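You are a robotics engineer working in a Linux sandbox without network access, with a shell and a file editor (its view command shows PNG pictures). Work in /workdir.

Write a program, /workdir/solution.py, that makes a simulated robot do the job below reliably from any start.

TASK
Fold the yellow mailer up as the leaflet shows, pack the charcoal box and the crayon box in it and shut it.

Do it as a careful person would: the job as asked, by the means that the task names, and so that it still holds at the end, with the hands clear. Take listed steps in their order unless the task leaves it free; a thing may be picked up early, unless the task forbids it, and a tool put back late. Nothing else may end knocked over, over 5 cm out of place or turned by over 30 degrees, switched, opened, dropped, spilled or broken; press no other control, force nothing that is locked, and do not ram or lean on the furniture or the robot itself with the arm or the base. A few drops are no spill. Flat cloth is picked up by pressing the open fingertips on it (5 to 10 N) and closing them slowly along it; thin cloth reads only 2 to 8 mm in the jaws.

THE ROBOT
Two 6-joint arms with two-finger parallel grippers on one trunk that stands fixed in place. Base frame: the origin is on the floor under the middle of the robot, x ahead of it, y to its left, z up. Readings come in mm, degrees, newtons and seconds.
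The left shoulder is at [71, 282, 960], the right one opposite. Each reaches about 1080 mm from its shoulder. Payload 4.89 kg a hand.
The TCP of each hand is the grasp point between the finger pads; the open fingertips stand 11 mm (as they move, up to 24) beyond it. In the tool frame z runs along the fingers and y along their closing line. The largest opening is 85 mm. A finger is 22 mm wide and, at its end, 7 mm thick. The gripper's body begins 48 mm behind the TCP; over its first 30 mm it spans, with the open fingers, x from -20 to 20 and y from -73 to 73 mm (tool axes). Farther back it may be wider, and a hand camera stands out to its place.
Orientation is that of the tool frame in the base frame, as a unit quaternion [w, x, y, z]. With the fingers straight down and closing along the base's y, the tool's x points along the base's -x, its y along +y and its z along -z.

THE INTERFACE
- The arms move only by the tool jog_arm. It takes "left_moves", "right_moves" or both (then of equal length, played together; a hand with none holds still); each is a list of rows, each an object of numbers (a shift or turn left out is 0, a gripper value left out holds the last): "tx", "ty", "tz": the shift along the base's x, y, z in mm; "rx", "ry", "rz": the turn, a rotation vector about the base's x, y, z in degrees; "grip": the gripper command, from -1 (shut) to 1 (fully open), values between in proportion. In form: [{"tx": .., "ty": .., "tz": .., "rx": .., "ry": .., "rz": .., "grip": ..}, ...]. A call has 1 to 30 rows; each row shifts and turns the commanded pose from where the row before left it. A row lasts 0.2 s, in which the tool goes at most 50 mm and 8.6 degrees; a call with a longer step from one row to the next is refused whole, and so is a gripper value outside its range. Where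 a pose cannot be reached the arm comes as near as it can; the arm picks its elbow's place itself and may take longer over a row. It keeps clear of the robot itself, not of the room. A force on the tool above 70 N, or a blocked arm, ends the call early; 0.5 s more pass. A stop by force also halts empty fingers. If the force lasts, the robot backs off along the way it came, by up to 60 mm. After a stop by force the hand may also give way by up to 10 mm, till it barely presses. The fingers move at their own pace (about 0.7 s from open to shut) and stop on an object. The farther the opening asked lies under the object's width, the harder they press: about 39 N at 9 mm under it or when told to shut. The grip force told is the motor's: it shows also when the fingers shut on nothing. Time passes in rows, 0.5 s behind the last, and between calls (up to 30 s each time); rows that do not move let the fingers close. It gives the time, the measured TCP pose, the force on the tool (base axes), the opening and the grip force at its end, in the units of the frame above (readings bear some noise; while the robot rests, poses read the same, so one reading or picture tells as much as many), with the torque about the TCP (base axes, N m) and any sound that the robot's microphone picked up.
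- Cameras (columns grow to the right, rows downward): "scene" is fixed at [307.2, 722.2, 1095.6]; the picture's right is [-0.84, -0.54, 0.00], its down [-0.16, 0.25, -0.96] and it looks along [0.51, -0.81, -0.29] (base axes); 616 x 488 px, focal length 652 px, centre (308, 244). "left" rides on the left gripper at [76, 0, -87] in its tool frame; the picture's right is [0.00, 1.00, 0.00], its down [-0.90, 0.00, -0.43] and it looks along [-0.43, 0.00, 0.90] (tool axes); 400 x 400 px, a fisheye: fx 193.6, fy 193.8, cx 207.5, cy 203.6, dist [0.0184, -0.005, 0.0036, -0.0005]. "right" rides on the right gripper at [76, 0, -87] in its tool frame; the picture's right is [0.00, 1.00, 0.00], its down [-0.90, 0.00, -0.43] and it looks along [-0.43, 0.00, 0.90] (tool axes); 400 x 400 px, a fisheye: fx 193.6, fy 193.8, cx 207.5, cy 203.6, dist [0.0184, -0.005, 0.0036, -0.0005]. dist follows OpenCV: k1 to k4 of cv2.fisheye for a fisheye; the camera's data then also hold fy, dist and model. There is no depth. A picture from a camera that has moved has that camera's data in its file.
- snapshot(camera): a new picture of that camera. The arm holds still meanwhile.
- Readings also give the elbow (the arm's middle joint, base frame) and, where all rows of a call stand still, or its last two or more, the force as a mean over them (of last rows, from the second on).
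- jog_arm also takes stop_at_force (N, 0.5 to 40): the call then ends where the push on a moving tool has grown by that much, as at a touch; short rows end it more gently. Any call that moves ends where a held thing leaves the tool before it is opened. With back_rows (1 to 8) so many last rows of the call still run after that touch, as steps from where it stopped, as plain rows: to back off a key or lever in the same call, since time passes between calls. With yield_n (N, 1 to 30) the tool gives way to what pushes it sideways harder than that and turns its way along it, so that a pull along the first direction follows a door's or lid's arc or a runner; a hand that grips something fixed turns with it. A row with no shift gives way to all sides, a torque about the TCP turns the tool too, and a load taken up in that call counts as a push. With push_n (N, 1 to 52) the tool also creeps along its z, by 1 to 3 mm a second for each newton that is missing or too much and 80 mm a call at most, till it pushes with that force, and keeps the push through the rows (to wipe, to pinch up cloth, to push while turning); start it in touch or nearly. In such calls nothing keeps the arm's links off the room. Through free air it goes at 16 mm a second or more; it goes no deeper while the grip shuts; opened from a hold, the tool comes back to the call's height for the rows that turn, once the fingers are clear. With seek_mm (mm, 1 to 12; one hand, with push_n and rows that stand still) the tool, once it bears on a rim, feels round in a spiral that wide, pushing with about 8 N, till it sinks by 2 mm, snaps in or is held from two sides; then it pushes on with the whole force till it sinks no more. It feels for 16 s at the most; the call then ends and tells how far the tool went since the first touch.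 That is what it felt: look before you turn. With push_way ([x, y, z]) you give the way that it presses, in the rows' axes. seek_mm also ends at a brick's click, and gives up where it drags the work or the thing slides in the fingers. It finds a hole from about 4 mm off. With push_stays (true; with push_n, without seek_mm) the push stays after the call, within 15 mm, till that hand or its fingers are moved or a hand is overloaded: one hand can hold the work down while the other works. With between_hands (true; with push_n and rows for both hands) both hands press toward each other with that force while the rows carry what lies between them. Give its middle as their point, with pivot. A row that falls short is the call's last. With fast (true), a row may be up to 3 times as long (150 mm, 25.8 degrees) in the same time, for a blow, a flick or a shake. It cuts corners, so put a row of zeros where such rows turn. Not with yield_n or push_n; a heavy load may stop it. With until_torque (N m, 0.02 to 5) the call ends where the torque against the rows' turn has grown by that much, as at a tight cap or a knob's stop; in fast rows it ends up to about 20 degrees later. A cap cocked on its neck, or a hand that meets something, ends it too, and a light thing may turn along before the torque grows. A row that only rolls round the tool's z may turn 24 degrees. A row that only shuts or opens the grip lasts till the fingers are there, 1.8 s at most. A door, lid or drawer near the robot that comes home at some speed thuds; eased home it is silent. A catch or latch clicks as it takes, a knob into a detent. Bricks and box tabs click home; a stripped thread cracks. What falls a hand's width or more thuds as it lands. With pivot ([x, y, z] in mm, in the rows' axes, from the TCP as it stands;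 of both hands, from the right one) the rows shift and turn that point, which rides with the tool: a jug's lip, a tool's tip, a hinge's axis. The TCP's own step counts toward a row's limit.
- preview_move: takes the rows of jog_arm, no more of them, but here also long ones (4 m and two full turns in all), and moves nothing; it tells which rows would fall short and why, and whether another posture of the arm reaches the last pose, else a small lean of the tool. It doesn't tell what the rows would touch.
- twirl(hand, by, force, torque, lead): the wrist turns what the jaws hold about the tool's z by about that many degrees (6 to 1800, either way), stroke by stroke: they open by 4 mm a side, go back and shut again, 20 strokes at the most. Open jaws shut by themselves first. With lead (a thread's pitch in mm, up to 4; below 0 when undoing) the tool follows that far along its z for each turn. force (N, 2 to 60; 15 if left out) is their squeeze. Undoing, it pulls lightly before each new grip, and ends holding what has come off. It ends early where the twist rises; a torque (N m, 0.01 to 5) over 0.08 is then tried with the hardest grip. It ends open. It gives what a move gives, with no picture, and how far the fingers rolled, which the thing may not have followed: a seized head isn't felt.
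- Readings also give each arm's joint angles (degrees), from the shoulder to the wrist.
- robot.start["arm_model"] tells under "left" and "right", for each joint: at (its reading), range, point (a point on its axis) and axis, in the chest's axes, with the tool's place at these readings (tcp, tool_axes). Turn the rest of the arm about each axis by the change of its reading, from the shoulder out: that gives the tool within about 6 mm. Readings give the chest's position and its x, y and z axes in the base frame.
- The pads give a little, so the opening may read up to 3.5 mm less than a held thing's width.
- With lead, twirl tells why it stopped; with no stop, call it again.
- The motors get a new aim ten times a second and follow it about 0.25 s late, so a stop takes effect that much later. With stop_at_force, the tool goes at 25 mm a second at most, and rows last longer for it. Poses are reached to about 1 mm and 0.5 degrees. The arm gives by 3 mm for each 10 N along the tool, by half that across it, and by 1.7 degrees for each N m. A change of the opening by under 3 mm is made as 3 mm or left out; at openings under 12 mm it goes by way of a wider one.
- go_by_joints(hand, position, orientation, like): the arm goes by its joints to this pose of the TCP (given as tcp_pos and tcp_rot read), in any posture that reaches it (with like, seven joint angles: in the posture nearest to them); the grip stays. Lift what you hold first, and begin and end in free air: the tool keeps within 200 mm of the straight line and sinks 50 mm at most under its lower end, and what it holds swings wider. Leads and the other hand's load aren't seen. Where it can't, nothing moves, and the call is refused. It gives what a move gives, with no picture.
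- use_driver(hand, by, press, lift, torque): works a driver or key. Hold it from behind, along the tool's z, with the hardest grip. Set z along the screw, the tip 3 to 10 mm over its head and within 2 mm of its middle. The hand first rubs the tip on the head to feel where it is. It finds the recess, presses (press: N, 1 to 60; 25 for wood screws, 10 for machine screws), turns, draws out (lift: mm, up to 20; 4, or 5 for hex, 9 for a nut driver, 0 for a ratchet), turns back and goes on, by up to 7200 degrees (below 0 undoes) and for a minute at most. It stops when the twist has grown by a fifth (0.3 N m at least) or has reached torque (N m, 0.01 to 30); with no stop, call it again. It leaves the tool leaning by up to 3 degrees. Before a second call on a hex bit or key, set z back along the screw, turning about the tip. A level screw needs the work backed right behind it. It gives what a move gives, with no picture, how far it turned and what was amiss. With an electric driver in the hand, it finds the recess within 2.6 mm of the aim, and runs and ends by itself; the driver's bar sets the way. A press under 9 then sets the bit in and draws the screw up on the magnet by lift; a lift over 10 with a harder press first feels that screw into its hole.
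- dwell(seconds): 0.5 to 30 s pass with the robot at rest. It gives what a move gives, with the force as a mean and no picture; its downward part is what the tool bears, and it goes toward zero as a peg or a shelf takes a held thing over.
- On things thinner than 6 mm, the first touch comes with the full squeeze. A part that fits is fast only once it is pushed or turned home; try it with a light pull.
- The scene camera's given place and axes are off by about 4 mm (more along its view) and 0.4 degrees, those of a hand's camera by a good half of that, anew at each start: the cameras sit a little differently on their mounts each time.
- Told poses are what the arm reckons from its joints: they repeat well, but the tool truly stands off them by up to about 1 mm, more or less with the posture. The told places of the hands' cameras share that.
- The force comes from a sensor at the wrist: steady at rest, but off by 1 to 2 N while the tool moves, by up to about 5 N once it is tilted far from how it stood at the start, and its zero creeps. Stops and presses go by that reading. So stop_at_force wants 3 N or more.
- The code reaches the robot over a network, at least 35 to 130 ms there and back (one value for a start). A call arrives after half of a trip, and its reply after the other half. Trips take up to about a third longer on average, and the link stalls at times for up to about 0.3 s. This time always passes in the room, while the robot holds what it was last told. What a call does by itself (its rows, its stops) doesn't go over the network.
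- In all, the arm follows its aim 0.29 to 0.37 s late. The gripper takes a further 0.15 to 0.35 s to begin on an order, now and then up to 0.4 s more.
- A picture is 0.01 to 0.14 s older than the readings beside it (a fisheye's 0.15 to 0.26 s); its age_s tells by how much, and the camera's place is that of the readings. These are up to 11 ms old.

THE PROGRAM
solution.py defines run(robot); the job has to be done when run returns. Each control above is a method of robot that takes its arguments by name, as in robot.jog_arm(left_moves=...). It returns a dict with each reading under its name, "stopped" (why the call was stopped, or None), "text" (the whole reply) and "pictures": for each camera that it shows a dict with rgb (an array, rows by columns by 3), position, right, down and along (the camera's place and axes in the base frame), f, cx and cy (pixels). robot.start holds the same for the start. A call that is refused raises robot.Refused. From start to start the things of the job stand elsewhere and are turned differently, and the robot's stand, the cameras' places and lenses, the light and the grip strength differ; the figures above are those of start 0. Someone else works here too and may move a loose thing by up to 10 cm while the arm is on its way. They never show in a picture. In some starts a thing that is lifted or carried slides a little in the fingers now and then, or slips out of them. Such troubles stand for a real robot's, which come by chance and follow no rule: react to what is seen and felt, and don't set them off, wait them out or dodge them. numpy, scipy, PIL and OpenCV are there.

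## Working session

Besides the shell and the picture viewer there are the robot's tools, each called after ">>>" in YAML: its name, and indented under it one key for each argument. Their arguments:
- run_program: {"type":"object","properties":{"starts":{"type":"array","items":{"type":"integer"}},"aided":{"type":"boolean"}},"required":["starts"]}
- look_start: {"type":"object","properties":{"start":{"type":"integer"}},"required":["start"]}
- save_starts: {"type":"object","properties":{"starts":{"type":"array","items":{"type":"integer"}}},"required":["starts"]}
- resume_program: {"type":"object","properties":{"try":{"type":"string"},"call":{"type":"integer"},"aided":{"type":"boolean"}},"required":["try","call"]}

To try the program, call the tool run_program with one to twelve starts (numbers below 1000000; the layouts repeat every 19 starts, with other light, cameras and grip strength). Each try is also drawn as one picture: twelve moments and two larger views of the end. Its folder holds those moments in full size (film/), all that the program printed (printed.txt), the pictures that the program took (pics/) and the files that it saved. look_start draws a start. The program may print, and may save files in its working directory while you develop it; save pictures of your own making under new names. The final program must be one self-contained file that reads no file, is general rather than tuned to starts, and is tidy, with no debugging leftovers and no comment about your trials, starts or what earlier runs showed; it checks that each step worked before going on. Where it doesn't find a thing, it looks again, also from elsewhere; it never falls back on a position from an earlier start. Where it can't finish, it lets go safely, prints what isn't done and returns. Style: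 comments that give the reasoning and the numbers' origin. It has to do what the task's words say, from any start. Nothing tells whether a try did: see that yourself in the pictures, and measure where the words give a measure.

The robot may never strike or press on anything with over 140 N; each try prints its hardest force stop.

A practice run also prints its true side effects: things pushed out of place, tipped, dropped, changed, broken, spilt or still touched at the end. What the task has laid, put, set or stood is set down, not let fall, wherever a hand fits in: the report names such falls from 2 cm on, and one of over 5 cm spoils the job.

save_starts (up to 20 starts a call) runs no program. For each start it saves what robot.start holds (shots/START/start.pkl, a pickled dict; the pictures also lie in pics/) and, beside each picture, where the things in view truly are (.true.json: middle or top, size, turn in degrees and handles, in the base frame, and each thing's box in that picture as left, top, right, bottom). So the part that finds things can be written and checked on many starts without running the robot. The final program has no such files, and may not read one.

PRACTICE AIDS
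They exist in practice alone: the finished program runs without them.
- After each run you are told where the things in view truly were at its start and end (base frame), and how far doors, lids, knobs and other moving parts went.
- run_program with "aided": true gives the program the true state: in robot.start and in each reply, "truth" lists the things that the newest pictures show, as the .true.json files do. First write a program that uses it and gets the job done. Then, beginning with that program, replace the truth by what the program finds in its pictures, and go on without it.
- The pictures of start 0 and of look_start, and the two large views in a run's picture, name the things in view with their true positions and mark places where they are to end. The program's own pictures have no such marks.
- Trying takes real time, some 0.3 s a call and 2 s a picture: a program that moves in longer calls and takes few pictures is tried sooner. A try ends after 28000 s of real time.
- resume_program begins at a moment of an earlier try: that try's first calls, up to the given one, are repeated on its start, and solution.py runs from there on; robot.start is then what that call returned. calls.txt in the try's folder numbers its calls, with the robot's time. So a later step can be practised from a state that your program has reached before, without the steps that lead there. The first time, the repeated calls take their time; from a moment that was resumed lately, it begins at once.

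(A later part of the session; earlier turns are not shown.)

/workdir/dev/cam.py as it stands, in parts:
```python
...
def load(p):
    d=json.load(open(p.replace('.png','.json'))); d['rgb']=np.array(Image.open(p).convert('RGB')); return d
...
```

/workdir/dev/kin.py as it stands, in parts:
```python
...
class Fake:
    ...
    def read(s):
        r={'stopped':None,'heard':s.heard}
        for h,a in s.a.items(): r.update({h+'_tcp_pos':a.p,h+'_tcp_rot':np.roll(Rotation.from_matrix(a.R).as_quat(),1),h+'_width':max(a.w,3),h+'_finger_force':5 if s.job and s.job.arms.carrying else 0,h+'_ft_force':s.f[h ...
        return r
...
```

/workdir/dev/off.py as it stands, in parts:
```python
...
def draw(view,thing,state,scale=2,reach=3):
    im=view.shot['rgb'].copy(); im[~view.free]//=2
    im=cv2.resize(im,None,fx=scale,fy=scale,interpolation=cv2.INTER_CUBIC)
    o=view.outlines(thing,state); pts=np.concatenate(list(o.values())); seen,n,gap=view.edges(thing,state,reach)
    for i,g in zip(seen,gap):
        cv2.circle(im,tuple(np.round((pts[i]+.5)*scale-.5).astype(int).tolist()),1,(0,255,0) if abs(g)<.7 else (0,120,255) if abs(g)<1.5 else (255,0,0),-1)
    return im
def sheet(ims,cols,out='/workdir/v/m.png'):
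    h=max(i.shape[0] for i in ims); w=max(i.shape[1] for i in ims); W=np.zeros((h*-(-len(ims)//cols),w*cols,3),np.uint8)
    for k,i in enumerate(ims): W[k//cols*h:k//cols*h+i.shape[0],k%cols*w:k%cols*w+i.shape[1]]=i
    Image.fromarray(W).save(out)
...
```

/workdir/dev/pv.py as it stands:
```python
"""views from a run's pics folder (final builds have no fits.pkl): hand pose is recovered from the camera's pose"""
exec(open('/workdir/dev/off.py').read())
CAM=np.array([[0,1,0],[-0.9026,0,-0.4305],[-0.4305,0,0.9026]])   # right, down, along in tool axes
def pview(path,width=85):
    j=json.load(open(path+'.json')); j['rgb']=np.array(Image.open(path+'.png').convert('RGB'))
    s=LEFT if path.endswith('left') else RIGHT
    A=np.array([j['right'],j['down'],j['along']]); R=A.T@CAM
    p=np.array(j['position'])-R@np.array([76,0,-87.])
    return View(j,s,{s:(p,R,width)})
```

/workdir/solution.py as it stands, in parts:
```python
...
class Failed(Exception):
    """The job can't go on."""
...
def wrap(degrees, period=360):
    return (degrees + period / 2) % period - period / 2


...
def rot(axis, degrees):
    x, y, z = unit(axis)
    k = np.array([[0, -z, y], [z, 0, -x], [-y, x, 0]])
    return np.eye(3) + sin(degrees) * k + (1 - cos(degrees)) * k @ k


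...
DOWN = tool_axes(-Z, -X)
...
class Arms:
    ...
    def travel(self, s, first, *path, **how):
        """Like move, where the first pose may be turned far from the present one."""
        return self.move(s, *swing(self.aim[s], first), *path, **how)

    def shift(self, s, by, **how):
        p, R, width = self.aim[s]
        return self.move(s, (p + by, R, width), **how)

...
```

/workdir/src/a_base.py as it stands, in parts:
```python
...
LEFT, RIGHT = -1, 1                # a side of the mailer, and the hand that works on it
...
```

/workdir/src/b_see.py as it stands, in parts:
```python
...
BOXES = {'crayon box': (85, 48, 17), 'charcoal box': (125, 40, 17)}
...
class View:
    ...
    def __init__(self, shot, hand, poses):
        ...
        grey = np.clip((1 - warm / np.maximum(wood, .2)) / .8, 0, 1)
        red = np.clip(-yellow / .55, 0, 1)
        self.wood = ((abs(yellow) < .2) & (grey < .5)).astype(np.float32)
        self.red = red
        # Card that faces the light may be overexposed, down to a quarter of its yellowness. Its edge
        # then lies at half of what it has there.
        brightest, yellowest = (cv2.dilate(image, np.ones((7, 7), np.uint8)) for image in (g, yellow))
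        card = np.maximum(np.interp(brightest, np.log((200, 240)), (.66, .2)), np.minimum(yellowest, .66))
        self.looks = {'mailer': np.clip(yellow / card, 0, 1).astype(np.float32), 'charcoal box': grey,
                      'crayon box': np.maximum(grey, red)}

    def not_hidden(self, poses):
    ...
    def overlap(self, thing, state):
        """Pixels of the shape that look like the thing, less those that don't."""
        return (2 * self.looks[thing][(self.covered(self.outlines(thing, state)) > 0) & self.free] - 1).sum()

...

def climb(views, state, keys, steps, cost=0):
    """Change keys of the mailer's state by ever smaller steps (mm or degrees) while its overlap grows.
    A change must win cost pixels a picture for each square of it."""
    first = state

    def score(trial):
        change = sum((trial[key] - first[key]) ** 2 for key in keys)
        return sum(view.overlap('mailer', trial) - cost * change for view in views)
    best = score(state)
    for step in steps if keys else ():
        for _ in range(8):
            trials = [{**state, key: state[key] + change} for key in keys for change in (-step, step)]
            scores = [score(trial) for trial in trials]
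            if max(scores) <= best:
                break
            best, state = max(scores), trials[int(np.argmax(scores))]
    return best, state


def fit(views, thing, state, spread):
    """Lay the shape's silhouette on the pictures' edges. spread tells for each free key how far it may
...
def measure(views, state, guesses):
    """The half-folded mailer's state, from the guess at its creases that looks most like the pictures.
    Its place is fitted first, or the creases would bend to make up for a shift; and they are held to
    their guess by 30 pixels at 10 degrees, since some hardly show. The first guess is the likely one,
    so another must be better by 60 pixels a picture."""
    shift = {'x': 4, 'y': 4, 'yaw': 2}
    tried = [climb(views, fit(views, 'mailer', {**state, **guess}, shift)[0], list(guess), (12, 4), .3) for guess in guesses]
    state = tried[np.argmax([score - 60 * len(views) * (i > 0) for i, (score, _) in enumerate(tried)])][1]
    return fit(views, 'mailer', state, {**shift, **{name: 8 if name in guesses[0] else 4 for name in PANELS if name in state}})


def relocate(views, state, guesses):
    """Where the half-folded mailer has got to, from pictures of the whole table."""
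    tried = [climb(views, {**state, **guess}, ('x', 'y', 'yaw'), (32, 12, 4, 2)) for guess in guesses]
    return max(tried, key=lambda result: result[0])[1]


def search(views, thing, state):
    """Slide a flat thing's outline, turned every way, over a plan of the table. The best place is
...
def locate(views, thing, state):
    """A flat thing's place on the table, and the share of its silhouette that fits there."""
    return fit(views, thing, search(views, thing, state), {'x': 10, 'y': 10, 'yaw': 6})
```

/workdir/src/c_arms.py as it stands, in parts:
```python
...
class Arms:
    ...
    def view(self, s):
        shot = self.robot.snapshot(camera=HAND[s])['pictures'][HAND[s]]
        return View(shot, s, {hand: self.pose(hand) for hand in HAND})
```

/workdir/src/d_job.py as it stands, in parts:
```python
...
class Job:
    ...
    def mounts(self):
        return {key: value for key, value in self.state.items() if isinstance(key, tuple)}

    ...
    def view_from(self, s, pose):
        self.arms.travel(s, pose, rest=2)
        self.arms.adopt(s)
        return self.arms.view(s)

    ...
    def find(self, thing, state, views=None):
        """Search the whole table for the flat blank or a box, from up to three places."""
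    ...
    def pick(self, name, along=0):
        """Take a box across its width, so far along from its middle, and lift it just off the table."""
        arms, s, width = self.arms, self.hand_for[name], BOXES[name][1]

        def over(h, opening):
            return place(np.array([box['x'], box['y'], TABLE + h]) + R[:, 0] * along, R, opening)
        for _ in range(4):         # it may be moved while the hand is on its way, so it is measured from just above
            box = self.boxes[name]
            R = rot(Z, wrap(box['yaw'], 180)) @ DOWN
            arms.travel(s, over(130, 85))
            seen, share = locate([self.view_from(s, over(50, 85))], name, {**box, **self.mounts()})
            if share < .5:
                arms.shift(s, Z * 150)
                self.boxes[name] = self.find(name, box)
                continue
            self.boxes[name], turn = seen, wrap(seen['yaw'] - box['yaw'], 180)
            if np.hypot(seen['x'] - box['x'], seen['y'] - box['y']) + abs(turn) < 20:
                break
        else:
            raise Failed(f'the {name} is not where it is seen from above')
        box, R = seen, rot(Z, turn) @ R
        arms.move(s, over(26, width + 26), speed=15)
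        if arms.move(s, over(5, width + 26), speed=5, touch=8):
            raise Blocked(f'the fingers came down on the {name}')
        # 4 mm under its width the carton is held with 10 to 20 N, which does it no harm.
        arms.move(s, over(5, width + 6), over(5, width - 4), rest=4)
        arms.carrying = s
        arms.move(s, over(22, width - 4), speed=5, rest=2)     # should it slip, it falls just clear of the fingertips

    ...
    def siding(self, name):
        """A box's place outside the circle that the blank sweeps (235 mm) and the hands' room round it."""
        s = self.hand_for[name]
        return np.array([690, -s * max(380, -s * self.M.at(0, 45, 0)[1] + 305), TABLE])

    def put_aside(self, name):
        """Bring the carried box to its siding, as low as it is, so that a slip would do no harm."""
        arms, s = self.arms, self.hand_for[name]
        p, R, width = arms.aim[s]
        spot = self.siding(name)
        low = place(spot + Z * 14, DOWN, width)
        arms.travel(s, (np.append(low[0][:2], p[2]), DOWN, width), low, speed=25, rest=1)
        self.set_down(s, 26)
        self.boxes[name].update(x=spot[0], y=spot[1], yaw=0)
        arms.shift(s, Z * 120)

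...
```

View /workdir/v/m.png

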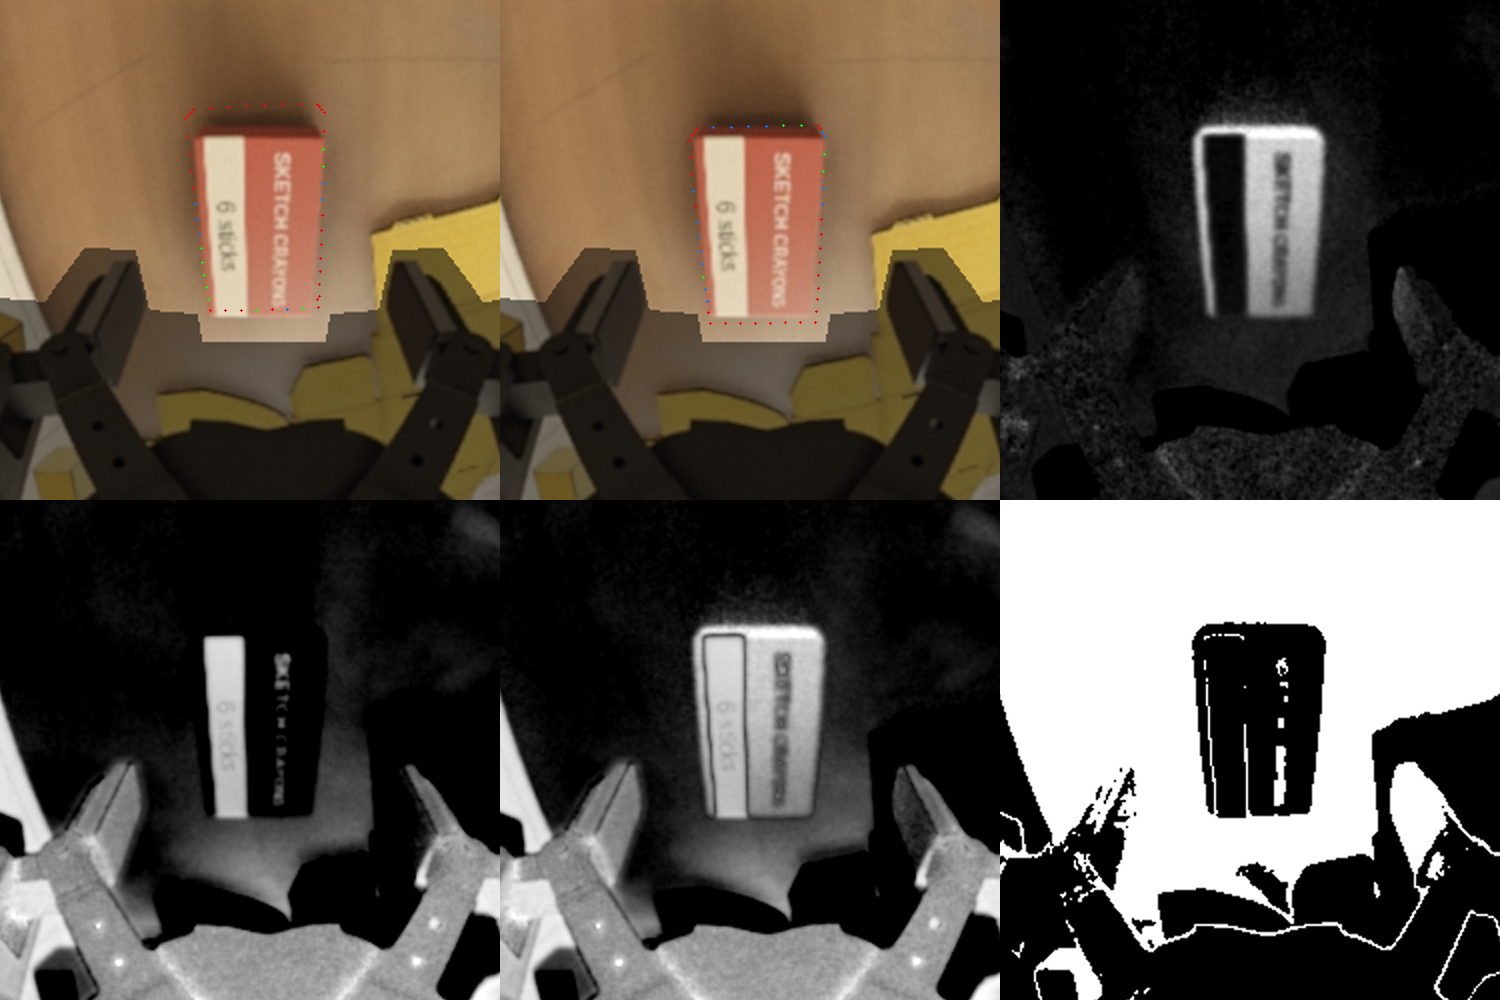

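>>> save_starts:
  starts: [33]

```text
shots/33: start.pkl, pics/000_scene.true.json, pics/000_right.true.json, pics/000_left.true.json
```

```bash
cd /workdir && python3 - <<'E'
import json,glob,collections
c=collections.Counter()
for f in glob.glob('shots/*/pics/*.true.json'):
    j=json.load(open(f))
    th=j if isinstance(j,list) else j.get('things',j)
    for t in (th if isinstance(th,list) else th.values()):
        if isinstance(t,dict) and 'box' in t.get('name','') and 'size' in t: c[(t['name'],tuple(t['size']))]+=1
print(c)
E
ls shots/33/pics; cat shots/33/pics/*scene.true.json | head -c 1200
```

```text
Counter({('charcoal box', (125.0, 40.0, 17.0)): 60, ('crayon box', (85.0, 48.0, 17.0)): 60})
000_left.json
000_left.png
000_left.true.json
000_right.json
000_right.png
000_right.true.json
000_scene.json
000_scene.png
000_scene.true.json
{"time_s": 0.0, "things": [{"name": "yellow mailer", "centre": [696.0, 173.0, 741.0], "size": [181.0, 108.0, 3.0], "yaw": -81.0, "tilt": 0, "foot_top_z": [740.0, 743.0], "box": [187, 325, 329, 385]}, {"name": "charcoal box", "centre": [873.0, 408.0, 748.0], "size": [125.0, 40.0, 17.0], "yaw": 21.0, "tilt": 0, "foot_top_z": [740.0, 757.0], "box": [229, 269, 281, 299]}, {"name": "yellow mailer inside", "top": [700.0, 174.0, 743.0], "size": [137.0, 81.0], "yaw": -81.0}, {"name": "crayon box", "centre": [829.0, -46.0, 748.0], "size": [85.0, 48.0, 17.0], "yaw": 84.0, "tilt": 0, "foot_top_z": [740.0, 757.0], "box": [402, 350, 475, 394]}, {"name": "yellow mailer right inner wall", "centre": [726.0, -13.0, 741.0], "handles": [[729.0, -35.0, 741.0]], "moves": "turns", "axis": [-0.99, -0.16, 0.0], "pivot": [721.0, 16.0, 741.0], "now": 0.0, "shut_open": [90.0, 0.0], "box": [323, 370, 406, 416]}, {"name": "yellow mailer left inner wall",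 "centre": [667.0, 359.0, 741.0], "handles": [[663.0, 381.0, 741.0]], "moves": "turns", "axis": [0.99, 0.16, 0.0], "pivot": [672.0, 330.0, 741.0], "now": 0.0, "shut_open": [90.0, 0.0], "box": [138, 308, 209, 336]}, {"name": "yellow mailer right wall top", "cent
```

```bash
cd /workdir && cat > dev/closeups.py <<'E'
exec(open('/workdir/dev/pv.py').read())
import os
from multiprocessing import Pool
def one(d):
    out=[]
    for f in sorted(glob.glob(d+'/pics/*.json')):
        if 'scene' in f or '000_' in f: continue
        j=json.load(open(f))
        if abs(j['position'][2]-888)<3 and abs(j['along'][2]+.902)<.01 and int(os.path.basename(f)[:3])<30:
            v=pview(f[:-5]); s=v.hand
            best=None
            for name in BOXES:
                st0=search([v],name,{'h':0})
                ov=v.overlap(name,st0)
                p=v.eye-(np.array([j['right'],j['down'],j['along']]).T@CAM)@np.array([76,0,-87.])
                dist=np.hypot(st0['x']-p[0],st0['y']-p[1])
                if name==('crayon box' if s==RIGHT else 'charcoal box'): best=name,st0,dist
            name,st0,dist=best
            a,sa=fit([v],name,st0,{'x':10,'y':10,'yaw':6})
            b,sb=fit([v],name,st0,{'x':10,'y':10,'yaw':6,(s,2):4})
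            c,sc=fit([v],name,st0,{'x':10,'y':10,'yaw':6,'h':4})
            out.append(f"{d[-11:]} {os.path.basename(f)[:-5]:10} {name:12} d{dist:4.0f} | {sa:.2f} {a['x']:.1f} {a['y']:.1f} {a['yaw']:.1f} | {sb:.2f} {b['x']:.1f} {b['y']:.1f} {b['yaw']:.1f} z{b[(s,2)]:.1f} | {sc:.2f} {c['x']:.1f} {c['y']:.1f} h{c['h']:.1f}")
    return out
with Pool(8) as P:
    for o in P.map(one,sorted(glob.glob('/workdir/runs/04[45]_start*'))):
        for l in o: print(l)
E
OMP_NUM_THREADS=1 python3 dev/closeups.py
```

```text
044_start19 008_right  crayon box   d   7 | 0.60 899.4 -337.5 167.8 | 0.94 902.2 -338.1 168.9 z-6.6 | 0.94 905.0 -338.7 h-6.0
044_start19 023_left   charcoal box d   2 | 0.93 811.4 295.1 122.1 | 1.00 812.6 293.2 122.1 z5.4 | 1.00 811.3 295.2 h4.9
044_start20 008_right  crayon box   d   7 | 0.57 685.2 -245.8 79.4 | 0.55 685.1 -245.7 79.1 z2.8 | 0.55 684.8 -246.9 h2.6
044_start20 023_left   charcoal box d   4 | 0.97 792.8 326.2 63.8 | 0.97 792.9 326.5 63.8 z0.8 | 0.97 792.8 326.2 h0.7
044_start21 008_right  crayon box   d   3 | 0.62 695.8 -299.0 5.6 | 0.62 696.1 -298.7 6.2 z2.4 | 0.62 695.1 -298.8 h2.2
044_start21 023_left   charcoal box d   2 | 0.92 861.2 269.6 83.2 | 0.94 861.4 270.8 83.0 z2.7 | 0.94 861.2 269.6 h2.5
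044_start22 008_right  crayon box   d   4 | 0.94 619.4 -417.7 71.8 | 0.92 619.4 -417.9 71.7 z-0.9 | 0.92 619.5 -417.5 h-0.8
044_start22 023_left   charcoal box d   6 | 0.95 639.4 385.0 81.6 | 0.98 639.1 383.9 81.9 z-2.7 | 0.98 639.3 385.0 h-2.5
044_start23 008_right  crayon box   d   3 | 1.00 580.6 -314.8 133.3 | 1.00 580.6 -314.8 133.3 z0.6 | 1.00 580.4 -314.6 h0.5
044_start23 023_left   charcoal box d   2 | 1.00 716.8 334.4 172.7 | 1.00 717.8 334.2 172.7 z2.5 | 1.00 716.8 334.3 h2.3
044_start24 008_right  crayon box   d   5 | 1.00 719.2 -353.2 137.9 | 0.96 719.1 -353.4 137.9 z2.0 | 0.96 718.5 -352.8 h1.8
044_start24 023_left   charcoal box d   2 | 1.00 835.0 258.9 23.6 | 1.00 835.7 259.2 23.6 z1.8 | 1.00 835.0 258.9 h1.6
044_start25 008_right  crayon box   d   8 | 0.70 786.6 -285.2 171.3 | 0.95 789.2 -285.6 171.4 z-5.6 | 0.95 791.6 -286.0 h-5.1
044_start25 023_left   charcoal box d   4 | 0.68 688.1 358.1 71.0 | 0.80 688.3 359.9 71.4 z3.6 | 0.80 687.8 358.5 h3.3
044_start26 008_right  crayon box   d   6 | 0.95 793.9 -207.1 114.3 | 1.00 793.8 -206.9 114.3 z-2.1 | 1.00 794.2 -207.7 h-1.9
044_start26 023_left   charcoal box d   2 | 0.81 793.6 322.7 79.4 | 0.81 793.5 323.3 79.5 z1.3 | 0.82 793.4 322.8 h1.2
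044_start27 008_right  crayon box   d   2 | 0.94 735.9 -368.6 25.4 | 0.95 736.3 -368.6 25.3 z2.9 | 0.95 735.2 -369.1 h2.7
044_start27 023_left   charcoal box d   4 | 0.89 763.4 323.8 2.9 | 0.99 762.7 323.8 2.9 z-1.7 | 0.99 763.4 323.9 h-1.5
044_start28 008_right  crayon box   d   6 | 1.00 778.8 -293.2 105.3 | 0.99 778.8 -293.4 105.3 z1.8 | 0.99 778.6 -292.7 h1.6
044_start28 023_left   charcoal box d 178 | 0.55 488.4 316.6 89.5 | 0.57 490.4 319.2 89.5 z2.0 | 0.55 489.9 319.8 h2.0
044_start28 027_left   charcoal box d 255 | 1.00 750.3 375.1 137.1 | 1.00 751.0 375.7 136.9 z-0.6 | 1.00 750.8 375.5 h-0.3
044_start29 008_right  crayon box   d   5 | 0.91 756.3 -303.8 159.9 | 0.94 756.2 -303.7 159.9 z-1.5 | 0.94 756.8 -304.0 h-1.3
044_start29 023_left   charcoal box d   4 | 0.98 688.2 328.9 41.8 | 0.98 687.8 328.5 41.8 z-1.2 | 0.98 688.2 328.9 h-1.1
044_start31 008_right  crayon box   d   7 | 0.87 790.0 -197.2 34.1 | 1.00 790.5 -196.9 34.2 z3.7 | 1.00 789.2 -197.7 h3.4
044_start31 023_left   charcoal box d   2 | 0.95 819.0 213.8 165.6 | 0.95 819.6 213.5 165.5 z1.6 | 0.95 819.0 213.7 h1.4
045_start30 008_right  crayon box   d   6 | 0.95 653.6 -408.2 57.0 | 0.96 653.6 -408.2 56.9 z-0.5 | 0.96 653.8 -408.0 h-0.5
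045_start30 023_left   charcoal box d   3 | 0.95 687.7 393.2 33.0 | 0.99 686.5 392.5 33.0 z-3.0 | 0.99 687.6 393.2 h-2.7
045_start32 008_right  crayon box   d   3 | 0.92 653.4 -211.1 105.1 | 1.00 653.4 -211.1 105.1 z-1.0 | 1.00 653.5 -211.5 h-0.9
045_start32 023_left   charcoal box d   3 | 1.00 654.6 277.9 35.0 | 1.00 653.5 277.1 35.0 z-3.3 | 1.00 654.6 277.9 h-3.1
045_start33 008_right  crayon box   d   9 | 0.37 827.4 -53.0 86.3 | 0.82 828.7 -47.8 83.4 z-10.7 | 0.82 829.2 -43.2 h-9.8
045_start33 018_right  crayon box   d   9 | 0.18 827.7 -55.7 84.3 | 0.75 828.6 -47.1 83.7 z-9.2 | 0.76 829.0 -43.2 h-8.5
045_start33 027_right  crayon box   d   8 | 0.31 827.2 -54.3 86.4 | 0.79 828.6 -47.5 83.7 z-9.2 | 0.79 829.1 -43.5 h-8.5
045_start34 008_right  crayon box   d  61 | 0.74 608.8 -209.7 6.7 | 0.92 607.5 -209.7 6.6 z-3.2 | 0.92 608.8 -209.5 h-2.9
045_start34 011_right  crayon box   d  37 | 0.72 568.6 -209.9 5.8 | 0.90 567.1 -209.9 5.8 z-3.3 | 0.90 568.6 -209.8 h-3.0
045_start34 015_right  crayon box   d   3 | 0.76 568.3 -210.0 6.0 | 0.97 567.3 -210.0 6.0 z-3.8 | 0.97 568.9 -209.9 h-3.4
045_start35 008_right  crayon box   d   7 | 0.96 806.6 -190.5 136.7 | 0.96 806.6 -190.6 136.8 z0.5 | 0.96 806.5 -190.4 h0.5
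045_start35 023_left   charcoal box d   2 | 0.98 795.7 275.0 59.4 | 0.96 796.2 275.7 59.4 z2.2 | 0.96 795.7 274.9 h2.1
045_start36 008_right  crayon box   d   6 | 0.75 788.8 -284.8 168.1 | 0.95 788.3 -284.7 168.1 z-2.7 | 0.95 789.4 -284.9 h-2.4
045_start36 023_left   charcoal box d   2 | 0.72 684.7 342.1 84.2 | 0.72 684.6 342.8 84.5 z1.6 | 0.72 684.5 342.1 h1.5
045_start37 008_right  crayon box   d  11 | 1.00 866.7 -338.1 115.9 | 0.99 866.8 -338.1 115.9 z1.3 | 0.98 866.5 -337.6 h1.2
045_start37 023_left   charcoal box d   7 | 0.99 698.1 324.8 85.2 | 0.92 697.9 323.1 85.4 z-4.2 | 0.92 698.1 324.9 h-3.8
045_start38 009_right  crayon box   d   3 | 0.87 903.3 -335.3 169.1 | 0.97 903.1 -335.2 169.1 z-2.1 | 0.97 903.9 -335.4 h-1.9
045_start38 024_left   charcoal box d   2 | 1.00 810.6 295.6 122.1 | 1.00 811.1 294.8 122.1 z2.2 | 1.00 810.6 295.6 h2.0
045_start41 008_right  crayon box   d   8 | 1.00 619.1 -417.4 71.8 | 0.92 619.1 -417.4 71.9 z1.2 | 0.92 619.0 -417.9 h1.1
045_start41 024_left   charcoal box d   1 | 0.89 640.1 383.2 82.0 | 0.96 640.2 385.1 82.1 z4.2 | 0.96 639.9 383.3 h3.9
045_start43 008_right  crayon box   d   4 | 0.84 717.8 -351.1 138.0 | 0.95 717.7 -350.7 137.9 z-2.5 | 0.95 718.5 -351.5 h-2.3
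045_start43 023_left   charcoal box d   2 | 0.97 835.6 258.7 23.6 | 0.96 836.1 259.0 23.5 z1.4 | 0.96 835.5 258.7 h1.3
045_start48 008_right  crayon box   d   3 | 0.92 753.8 -303.8 160.0 | 0.93 753.7 -303.8 159.9 z-0.7 | 0.93 754.0 -303.9 h-0.6
045_start48 023_left   charcoal box d   3 | 0.99 687.6 328.7 41.8 | 1.00 687.2 328.4 41.7 z-1.1 | 1.00 687.6 328.7 h-1.0
045_start50 008_right  crayon box   d   7 | 0.93 792.5 -201.6 34.4 | 1.00 792.5 -201.7 34.3 z-1.3 | 1.00 792.9 -201.4 h-1.2
045_start50 023_left   charcoal box d   4 | 0.82 818.8 214.6 165.6 | 0.97 816.9 215.1 165.6 z-4.2 | 0.97 818.7 214.6 h-3.9
```

```bash
cd /workdir && cat > dev/s33.py <<'E'
exec(open('/workdir/dev/pv.py').read())
up=lambda im: cv2.resize(im,None,fx=2,fy=2,interpolation=cv2.INTER_CUBIC)
g=lambda a: up(np.dstack([(a*255).astype(np.uint8)]*3))
c=lambda im: im[240:600,240:600]
top,bot=[],[]
for p,name in (('044_start20/pics/008_right','crayon box'),('044_start21/pics/008_right','crayon box'),('045_start36/pics/023_left','charcoal box'),('044_start28/pics/023_left','charcoal box')):
    v=pview('/workdir/runs/'+p)
    st,sh=fit([v],name,search([v],name,{'h':0}),{'x':10,'y':10,'yaw':6,(v.hand,2):4})
    if '28' in p: c=lambda im: cv2.resize(im,(360,360),interpolation=cv2.INTER_AREA)
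    top.append(c(draw(v,name,st))); bot.append(c(g(v.looks[name])))
sheet(top+bot,4)
E
python3 dev/s33.py
```

```text
(no output)
```

View /workdir/v/m.png

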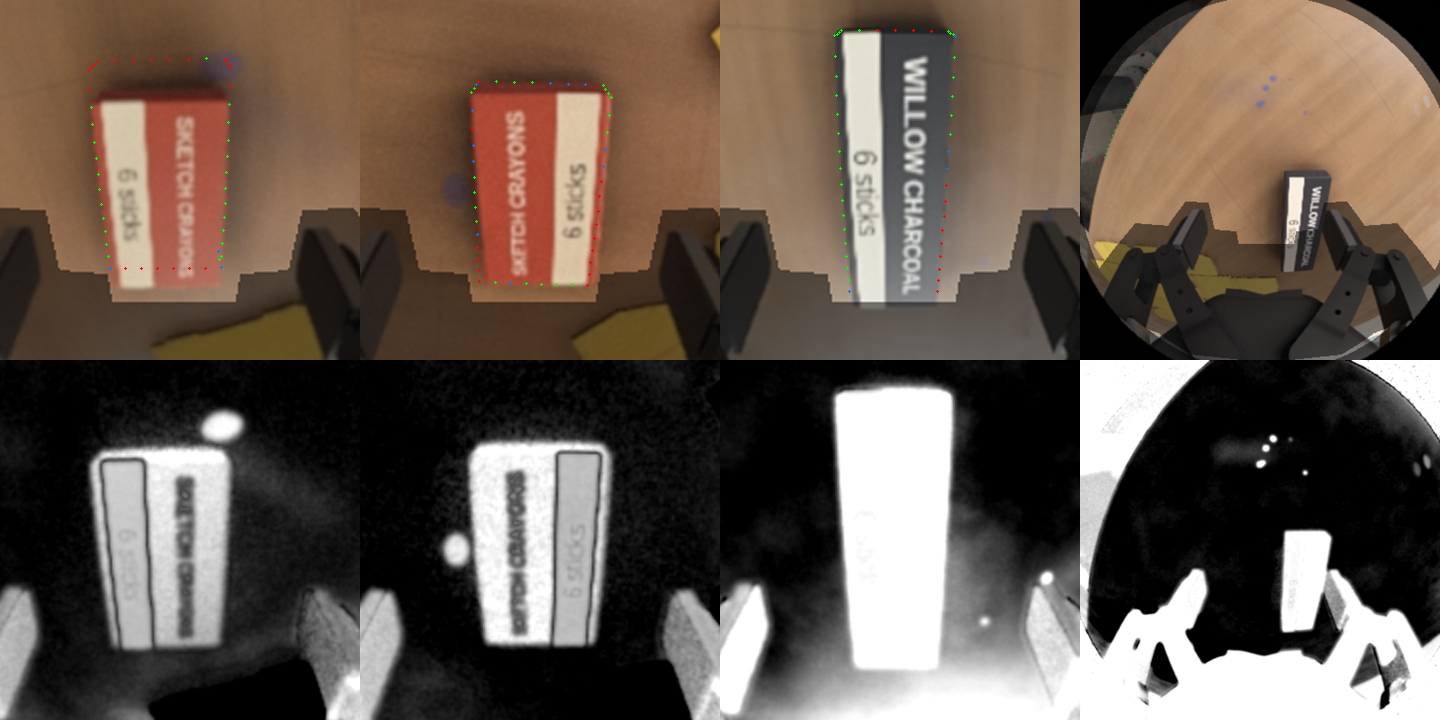

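```bash
cd /workdir && python3 - <<'E'
import re
p='src/b_see.py'; s=open(p).read()
s=s.replace('''        self.looks = {'mailer': np.clip(yellow / card, 0, 1).astype(np.float32), 'charcoal box': grey,
                      'crayon box': np.maximum(grey, red)}
''','''        # Where red meets white, the blur makes a thin line of the wood's colour.
        crayon = cv2.morphologyEx(np.maximum(grey, red), cv2.MORPH_CLOSE, np.ones((5, 5), np.uint8))
        self.looks = {'mailer': np.clip(yellow / card, 0, 1).astype(np.float32), 'charcoal box': grey, 'crayon box': crayon}
''')
s=s.replace('''def climb(views, state, keys, steps, cost=0):
    """Change keys of the mailer's state by''','''def climb(views, thing, state, keys, steps, cost=0):
    """Change keys of a thing's state by''')
s=s.replace("sum(view.overlap('mailer', trial) - cost","sum(view.overlap(thing, trial) - cost")
s=s.replace('''    tried = [climb(views, fit(views, 'mailer', {**state, **guess}, shift)[0], list(guess), (12, 4), .3) for guess in guesses]
''','''    placed = [fit(views, 'mailer', {**state, **guess}, shift)[0] for guess in guesses]
    tried = [climb(views, 'mailer', start, list(guesses[0]), (12, 4), .3) for start in placed]
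''')
s=s.replace("tried = [climb(views, {**state, **guess}, ('x'","tried = [climb(views, 'mailer', {**state, **guess}, ('x'")
s=s.replace('''    """A flat thing's place on the table, and the share of its silhouette that fits there."""
    return fit(views, thing, search(views, thing, state), {'x': 10, 'y': 10, 'yaw': 6})
''','''    """A flat thing's place on the table, and the share of its silhouette that fits there.
    A camera that sits farther along its view than told shows it larger, so that is fitted too."""
    _, state = climb(views, thing, search(views, thing, state), ('x', 'y', 'yaw'), (4, 2))
    return fit(views, thing, state, {'x': 10, 'y': 10, 'yaw': 6, **{(view.hand, 2): 4 for view in views}})
''')
open(p,'w').write(s)
E
grep -n "climb(" src/*.py
cat > dev/closeups.py <<'E'
exec(open('/workdir/dev/pv.py').read())
import os
from multiprocessing import Pool
def one(d):
    out=[]
    sv=sorted(f for f in glob.glob(d+'/pics/*.json') if 'scene' not in f and '000_' not in f)
    V=[pview(f[:-5]) for f in sv[:2]]
    m,sm=locate(V,'mailer',{}); mo={k:v for k,v in m.items() if isinstance(k,tuple)}
    line=f"{d[-11:]} mailer {sm:.2f} {m['x']:.0f} {m['y']:.0f} {m['yaw']:.0f} z{list(np.round(list(mo.values()),1))}".replace('np.float64','')
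    B={}
    for name in BOXES:
        B[name],sb=locate(V,name,{'h':0,**mo}); line+=f" | {name[:5]} {sb:.2f} {B[name]['x']:.0f} {B[name]['y']:.0f}"
    for f in sv[2:]:
        j=json.load(open(f))
        if abs(j['position'][2]-888)<3 and abs(j['along'][2]+.902)<.01 and int(os.path.basename(f)[:3])<40:
            v=pview(f[:-5]); s=v.hand
            name='crayon box' if s==RIGHT else 'charcoal box'
            a,sa=locate([v],name,{**B[name],**mo})
            line+=f" || {name[:5]} {sa:.2f} {a['x']:.0f} {a['y']:.0f} z{a[(s,2)]:.0f}"
    return line
with Pool(8) as P:
    for o in P.map(one,sorted(glob.glob('/workdir/runs/04[45]_start*'))): print(o)
E
OMP_NUM_THREADS=1 python3 dev/closeups.py
```

```text
src/b_see.py:204:def climb(views, thing, state, keys, steps, cost=0):
src/b_see.py:257:    tried = [climb(views, 'mailer', start, list(guesses[0]), (12, 4), .3) for start in placed]
src/b_see.py:264:    tried = [climb(views, 'mailer', {**state, **guess}, ('x', 'y', 'yaw'), (32, 12, 4, 2)) for guess in guesses]
src/b_see.py:304:    _, state = climb(views, thing, search(views, thing, state), ('x', 'y', 'yaw'), (4, 2))
044_start19 mailer 0.92 762 -23 27 z[(6.3), (-2.4)] | crayo 0.90 902 -337 | charc 0.61 815 296 || crayo 0.93 902 -338 z-7 || charc 1.00 813 293 z6
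044_start20 mailer 0.92 629 71 280 z[(3.7), (-4.3)] | crayo 0.88 679 -238 | charc 0.80 789 329 || crayo 0.95 687 -235 z1 || charc 0.97 793 327 z1
044_start21 mailer 0.98 717 -41 232 z[(-1.6), (-2.0)] | crayo 0.91 693 -300 | charc 0.74 860 270 || crayo 0.92 696 -298 z3 || charc 0.92 861 271 z3
044_start22 mailer 0.94 712 13 334 z[(-5.5), (2.7)] | crayo 0.92 617 -418 | charc 0.94 639 385 || crayo 0.92 619 -418 z-1 || charc 0.95 639 384 z-3
044_start23 mailer 0.90 652 -8 281 z[(-1.5), (1.9)] | crayo 0.85 583 -315 | charc 0.89 714 336 || crayo 1.00 581 -315 z1 || charc 1.00 718 334 z2
044_start24 mailer 0.98 696 84 122 z[(-1.1), (-0.1)] | crayo 0.96 717 -357 | charc 0.92 835 262 || crayo 0.96 719 -353 z2 || charc 1.00 836 259 z2
044_start25 mailer 0.97 708 52 299 z[(-3.0), (-6.6)] | crayo 0.93 789 -288 | charc 0.94 690 357 || crayo 0.99 789 -286 z-6 || charc 0.80 688 360 z3
044_start26 mailer 0.93 627 42 269 z[(-2.9), (-6.5)] | crayo 0.88 788 -208 | charc 0.65 789 325 || crayo 1.00 794 -207 z-2 || charc 0.81 794 323 z1
044_start27 mailer 0.89 676 41 209 z[(-1.0), (1.2)] | crayo 0.92 735 -371 | charc 0.81 760 325 || crayo 0.95 736 -369 z3 || charc 0.99 763 324 z-2
044_start28 mailer 0.98 690 79 233 z[(-1.3), (1.8)] | crayo 0.94 777 -298 | charc 0.80 671 372 || crayo 0.97 779 -293 z2 || charc 0.57 487 346 z-2 || charc 1.00 751 381 z-3 || charc 1.00 750 364 z2
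044_start29 mailer 0.98 773 -79 349 z[(-4.1), (-4.4)] | crayo 0.97 755 -305 | charc 0.95 688 329 || crayo 0.94 756 -304 z-2 || charc 0.98 688 328 z-2
044_start31 mailer 0.91 635 36 263 z[(-2.4), (4.0)] | crayo 0.92 790 -195 | charc 0.72 818 214 || crayo 0.97 791 -197 z4 || charc 0.95 820 214 z1
045_start30 mailer 0.98 665 -53 290 z[(-6.8), (-2.3)] | crayo 0.93 647 -412 | charc 0.95 682 396 || crayo 0.96 654 -408 z-0 || charc 0.99 686 392 z-3
045_start32 mailer 0.90 739 67 236 z[(-3.0), (-4.0)] | crayo 0.91 651 -208 | charc 0.82 650 278 || crayo 1.00 653 -211 z-1 || charc 1.00 653 277 z-4
045_start33 mailer 0.96 696 173 279 z[(-3.5), (-9.6)] | crayo 0.80 827 -47 | charc 0.81 881 416 || crayo 0.85 829 -48 z-11 || crayo 0.81 829 -48 z-11 || crayo 0.82 829 -48 z-11 || crayo 0.84 829 -48 z-11
045_start34 mailer 0.93 682 79 265 z[(-4.6), (-3.6)] | crayo 0.91 667 -209 | charc 0.88 848 355 || crayo 0.92 607 -210 z-3 || crayo 0.90 567 -210 z-3 || crayo 0.97 567 -210 z-4 || charc 1.00 846 354 z-3
045_start35 mailer 0.98 677 22 269 z[(-0.6), (-0.3)] | crayo 0.91 809 -189 | charc 0.74 797 272 || crayo 0.96 807 -191 z1 || charc 0.96 796 276 z2
045_start36 mailer 0.96 757 0 64 z[(-4.9), (-4.7)] | crayo 0.87 790 -285 | charc 0.94 682 342 || crayo 0.95 788 -285 z-3 || charc 0.72 685 343 z1
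045_start37 mailer 0.95 683 -37 294 z[(-9.6), (0.6)] | crayo 0.94 869 -341 | charc 0.87 697 323 || crayo 0.98 867 -338 z1 || charc 0.91 698 323 z-5
045_start38 mailer 0.91 759 -21 27 z[(1.1), (-2.5)] | crayo 0.91 902 -335 | charc 0.65 813 296 || crayo 0.97 903 -335 z-2 || charc 1.00 811 295 z2
045_start41 mailer 0.97 712 12 334 z[(2.6), (0.2)] | crayo 0.89 616 -418 | charc 0.90 638 384 || crayo 0.92 619 -417 z1 || charc 0.96 640 385 z4
045_start43 mailer 0.91 695 81 121 z[(-6.5), (-0.2)] | crayo 0.92 715 -354 | charc 0.79 834 259 || crayo 0.94 718 -351 z-2 || charc 0.96 836 259 z1
045_start48 mailer 0.97 770 -79 349 z[(-4.2), (-4.6)] | crayo 0.95 751 -308 | charc 0.96 688 330 || crayo 0.93 754 -304 z-1 || charc 1.00 687 328 z-1
045_start50 mailer 0.98 633 34 263 z[(-8.2), (-6.6)] | crayo 0.92 789 -201 | charc 0.73 818 214 || crayo 1.00 792 -202 z-1 || charc 0.99 817 215 z-5
```

```bash
cd /workdir && python3 - <<'E'
p='src/d_job.py'; s=open(p).read()
old=s[s.index("        for _ in range(4):         # it may be moved"):s.index("        else:\n            raise Failed(f'the {name} is not where")]
new='''        # It may be moved while the hand is on its way, so it is measured from just above, if need be from higher up.
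        for height in (50, 50, 70, 90, 110):
            box = self.boxes[name]
            R = rot(Z, wrap(box['yaw'], 180)) @ DOWN
            arms.travel(s, over(130, 85))
            seen, share = locate([self.view_from(s, over(height, 85))], name, {**box, **self.mounts()})
            off, turn = np.hypot(seen['x'] - box['x'], seen['y'] - box['y']), wrap(seen['yaw'] - box['yaw'], 180)
            if share < .5 or off > 120:        # nothing is moved that far; the floor and the leaflet are grey too
                arms.shift(s, Z * 150)
                self.boxes[name] = self.find(name, box)
                continue
            self.boxes[name] = seen
            if off + abs(turn) < 20:
                break
'''
s=s.replace(old,new)
s=s.replace('''        p, R, width = arms.aim[s]
        spot = self.siding(name)''','''        p, _, width = arms.aim[s]
        spot = self.siding(name)''')
open(p,'w').write(s)
E
cat mk.py; cat dev/sum.sh; ./mk.py dev; tail -60 solution.py
```

```text
#!/usr/bin/env python3
"""mk.py final | dev [stop_at] | resume TRY STEP [stop_at]   (steps by number; SPLIT="fn fn" logs each station)"""
import sys,glob,pickle,os
src=''.join(open(f).read() for f in sorted(glob.glob('/workdir/src/*.py')))
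a=sys.argv[1:]
if a[0]!='final':
    resume=''
    if a[0]=='resume':
        t,_,st=a[1].partition('.'); d=glob.glob(f'/workdir/runs/{int(t):03d}_start{st or "*"}')[0]; m=pickle.load(open(glob.glob(d+'/**/marks.pkl',recursive=True)[0],'rb'))[int(a[2])]
        resume=m.hex(); print(d.split('/')[-1],'call',pickle.loads(m)['n']); a=a[2:]
    src+=open('/workdir/dev/hook.py').read()+f'SPLIT={os.environ.get("SPLIT","").split()!r}\nRESUME={resume!r}\nSTOP_AT={(int(a[1]) if len(a)>1 else None)!r}\n'
compile(src,'solution.py','exec'); open('/workdir/solution.py','w').write(src)
#!/bin/sh
# sum.sh RUN : per start, the retries, setbacks and clicks
for d in /workdir/runs/$(printf %03d $1)_start*; do
  echo "${d##*start}: $(grep -E '^--- |HEARD|Traceback' $d/log.txt | sed -E 's/^([0-9]+) [a-z_]+ ([LR]+) .*HEARD (.*)/\1\2:\3/; s/click, click/cc/; s/; the commanded.*//' | cut -c1-90 | tr '\n' '|') $(grep -v '^While' $d/printed.txt | head -1 | cut -c1-60)"
done
_fit=fit
def fit(views,thing,state,spread):
    if sys._getframe(1).f_code.co_name=='<listcomp>' or (sys._getframe(1).f_code.co_name=='measure' and len(spread)==3): return _fit(views,thing,state,spread)
    out=_fit(views,thing,state,spread); x,share=out; T=SPY.T; t=T.get('yellow mailer' if thing=='mailer' else thing)
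    o=['   FIT',thing[:6],'%.2f'%share,'%.1f,%.1f,%.1f'%(x['x'],x['y'],x['yaw'])]
    if t: o.append('err %.1f,%.1f,%.1f'%(x['x']-t['centre'][0],x['y']-t['centre'][1],wrap(x['yaw']-t['yaw'],360 if thing=='mailer' else 180)))
    for k in spread:
        if k in SHORT and (spread[k]>5 or (k in T and abs(x[k]-T[k]['now'])>5)): o.append('%s=%.0f'%(SHORT[k],x[k])+('(%+.0f)'%(x[k]-T[k]['now']) if k in T else ''))
    if (LEFT,0) in spread: o.append(np.array([x[s,i] for s in HAND for i in range(6)]).round(2).tolist())
    SPY.say(*o)
    for v in views:
        if not hasattr(v,'png'): v.png=cv2.imencode('.png',v.shot['rgb'])[1]
    SPY.views.append(dict(n=SPY.n,thing=thing,before=dict(state),after=dict(x),spread=spread,share=share,truth=dict(T),step=SPY.step,
        views=[dict(shot={**v.shot,'rgb':v.png},hand=v.hand,poses=v.poses) for v in views]))
    return out
_init=View.__init__
def _keep(self,shot,hand,poses): _init(self,shot,hand,poses); self.poses=poses
View.__init__=_keep
_go=Arms.go
def _split(self,paths,speed=40,turn=8,rest=0,**how):
    how.update(speed=speed,turn=turn)
    f=sys._getframe(1); names=[]
    while f: names.append(f.f_code.co_name); f=f.f_back
    n=len(next(iter(paths.values())))
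    if not(set(SPLIT)&set(names[:3])) or n>9 or 'travel' in names[:3] or names[0]=='go': return _go(self,paths,rest=rest,**how)
    for i in range(n): r=_go(self,{s:p[i:i+1] for s,p in paths.items()},rest=rest if i==n-1 else 0,**how)
    return r
Arms.go=_split
class Halt(BaseException): pass
_run=run
def run(robot):
    global SPY
    saved=pickle.loads(bytes.fromhex(RESUME)) if RESUME else None
    SPY=Spy(robot,saved['n'] if saved else 0); SPY.step=-1; marks={}; t0=time.time(); tries={}
    insist,find_all=Job.insist,Job.find_all
    def _find_all(job):
        if saved: job.__dict__.update(saved['job']); job.arms.__dict__.update(saved['arms'])
        else: find_all(job)
    def _insist(job,words,act,check):
        SPY.step+=1; k=SPY.step
        if saved and k<saved['step']: return
        marks[k]=pickle.dumps(dict(n=SPY.n,step=k,job={k:v for k,v in job.__dict__.items() if k!='arms'},arms={k:v for k,v in job.arms.__dict__.items() if k not in('robot','reading')}))
        SPY.say('=====',k,words,SPY.n)
        if k==STOP_AT: raise Halt
        def _act():
            tries[k]=tries.get(k,0)+1
            if tries[k]>1: SPY.say('--- AGAIN',words)
            try: act()
            except Setback as e: SPY.say('--- SETBACK',e); raise
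        insist(job,words,_act,check)
    Job.insist,Job.find_all=_insist,_find_all
    try: _run(SPY)
    except Halt: pass
    except Exception: SPY.say(traceback.format_exc()); print(traceback.format_exc()[-600:])
    finally:
        Job.insist,Job.find_all=insist,find_all; pickle.dump(marks,open('marks.pkl','wb')); pickle.dump(SPY.views,open('fits.pkl','wb'))
        print('calls',SPY.n,'real %.0fs'%(time.time()-t0),'step',SPY.step,'again',{k:n for k,n in tries.items() if n>1})
SPLIT=[]
RESUME=''
STOP_AT=None
```

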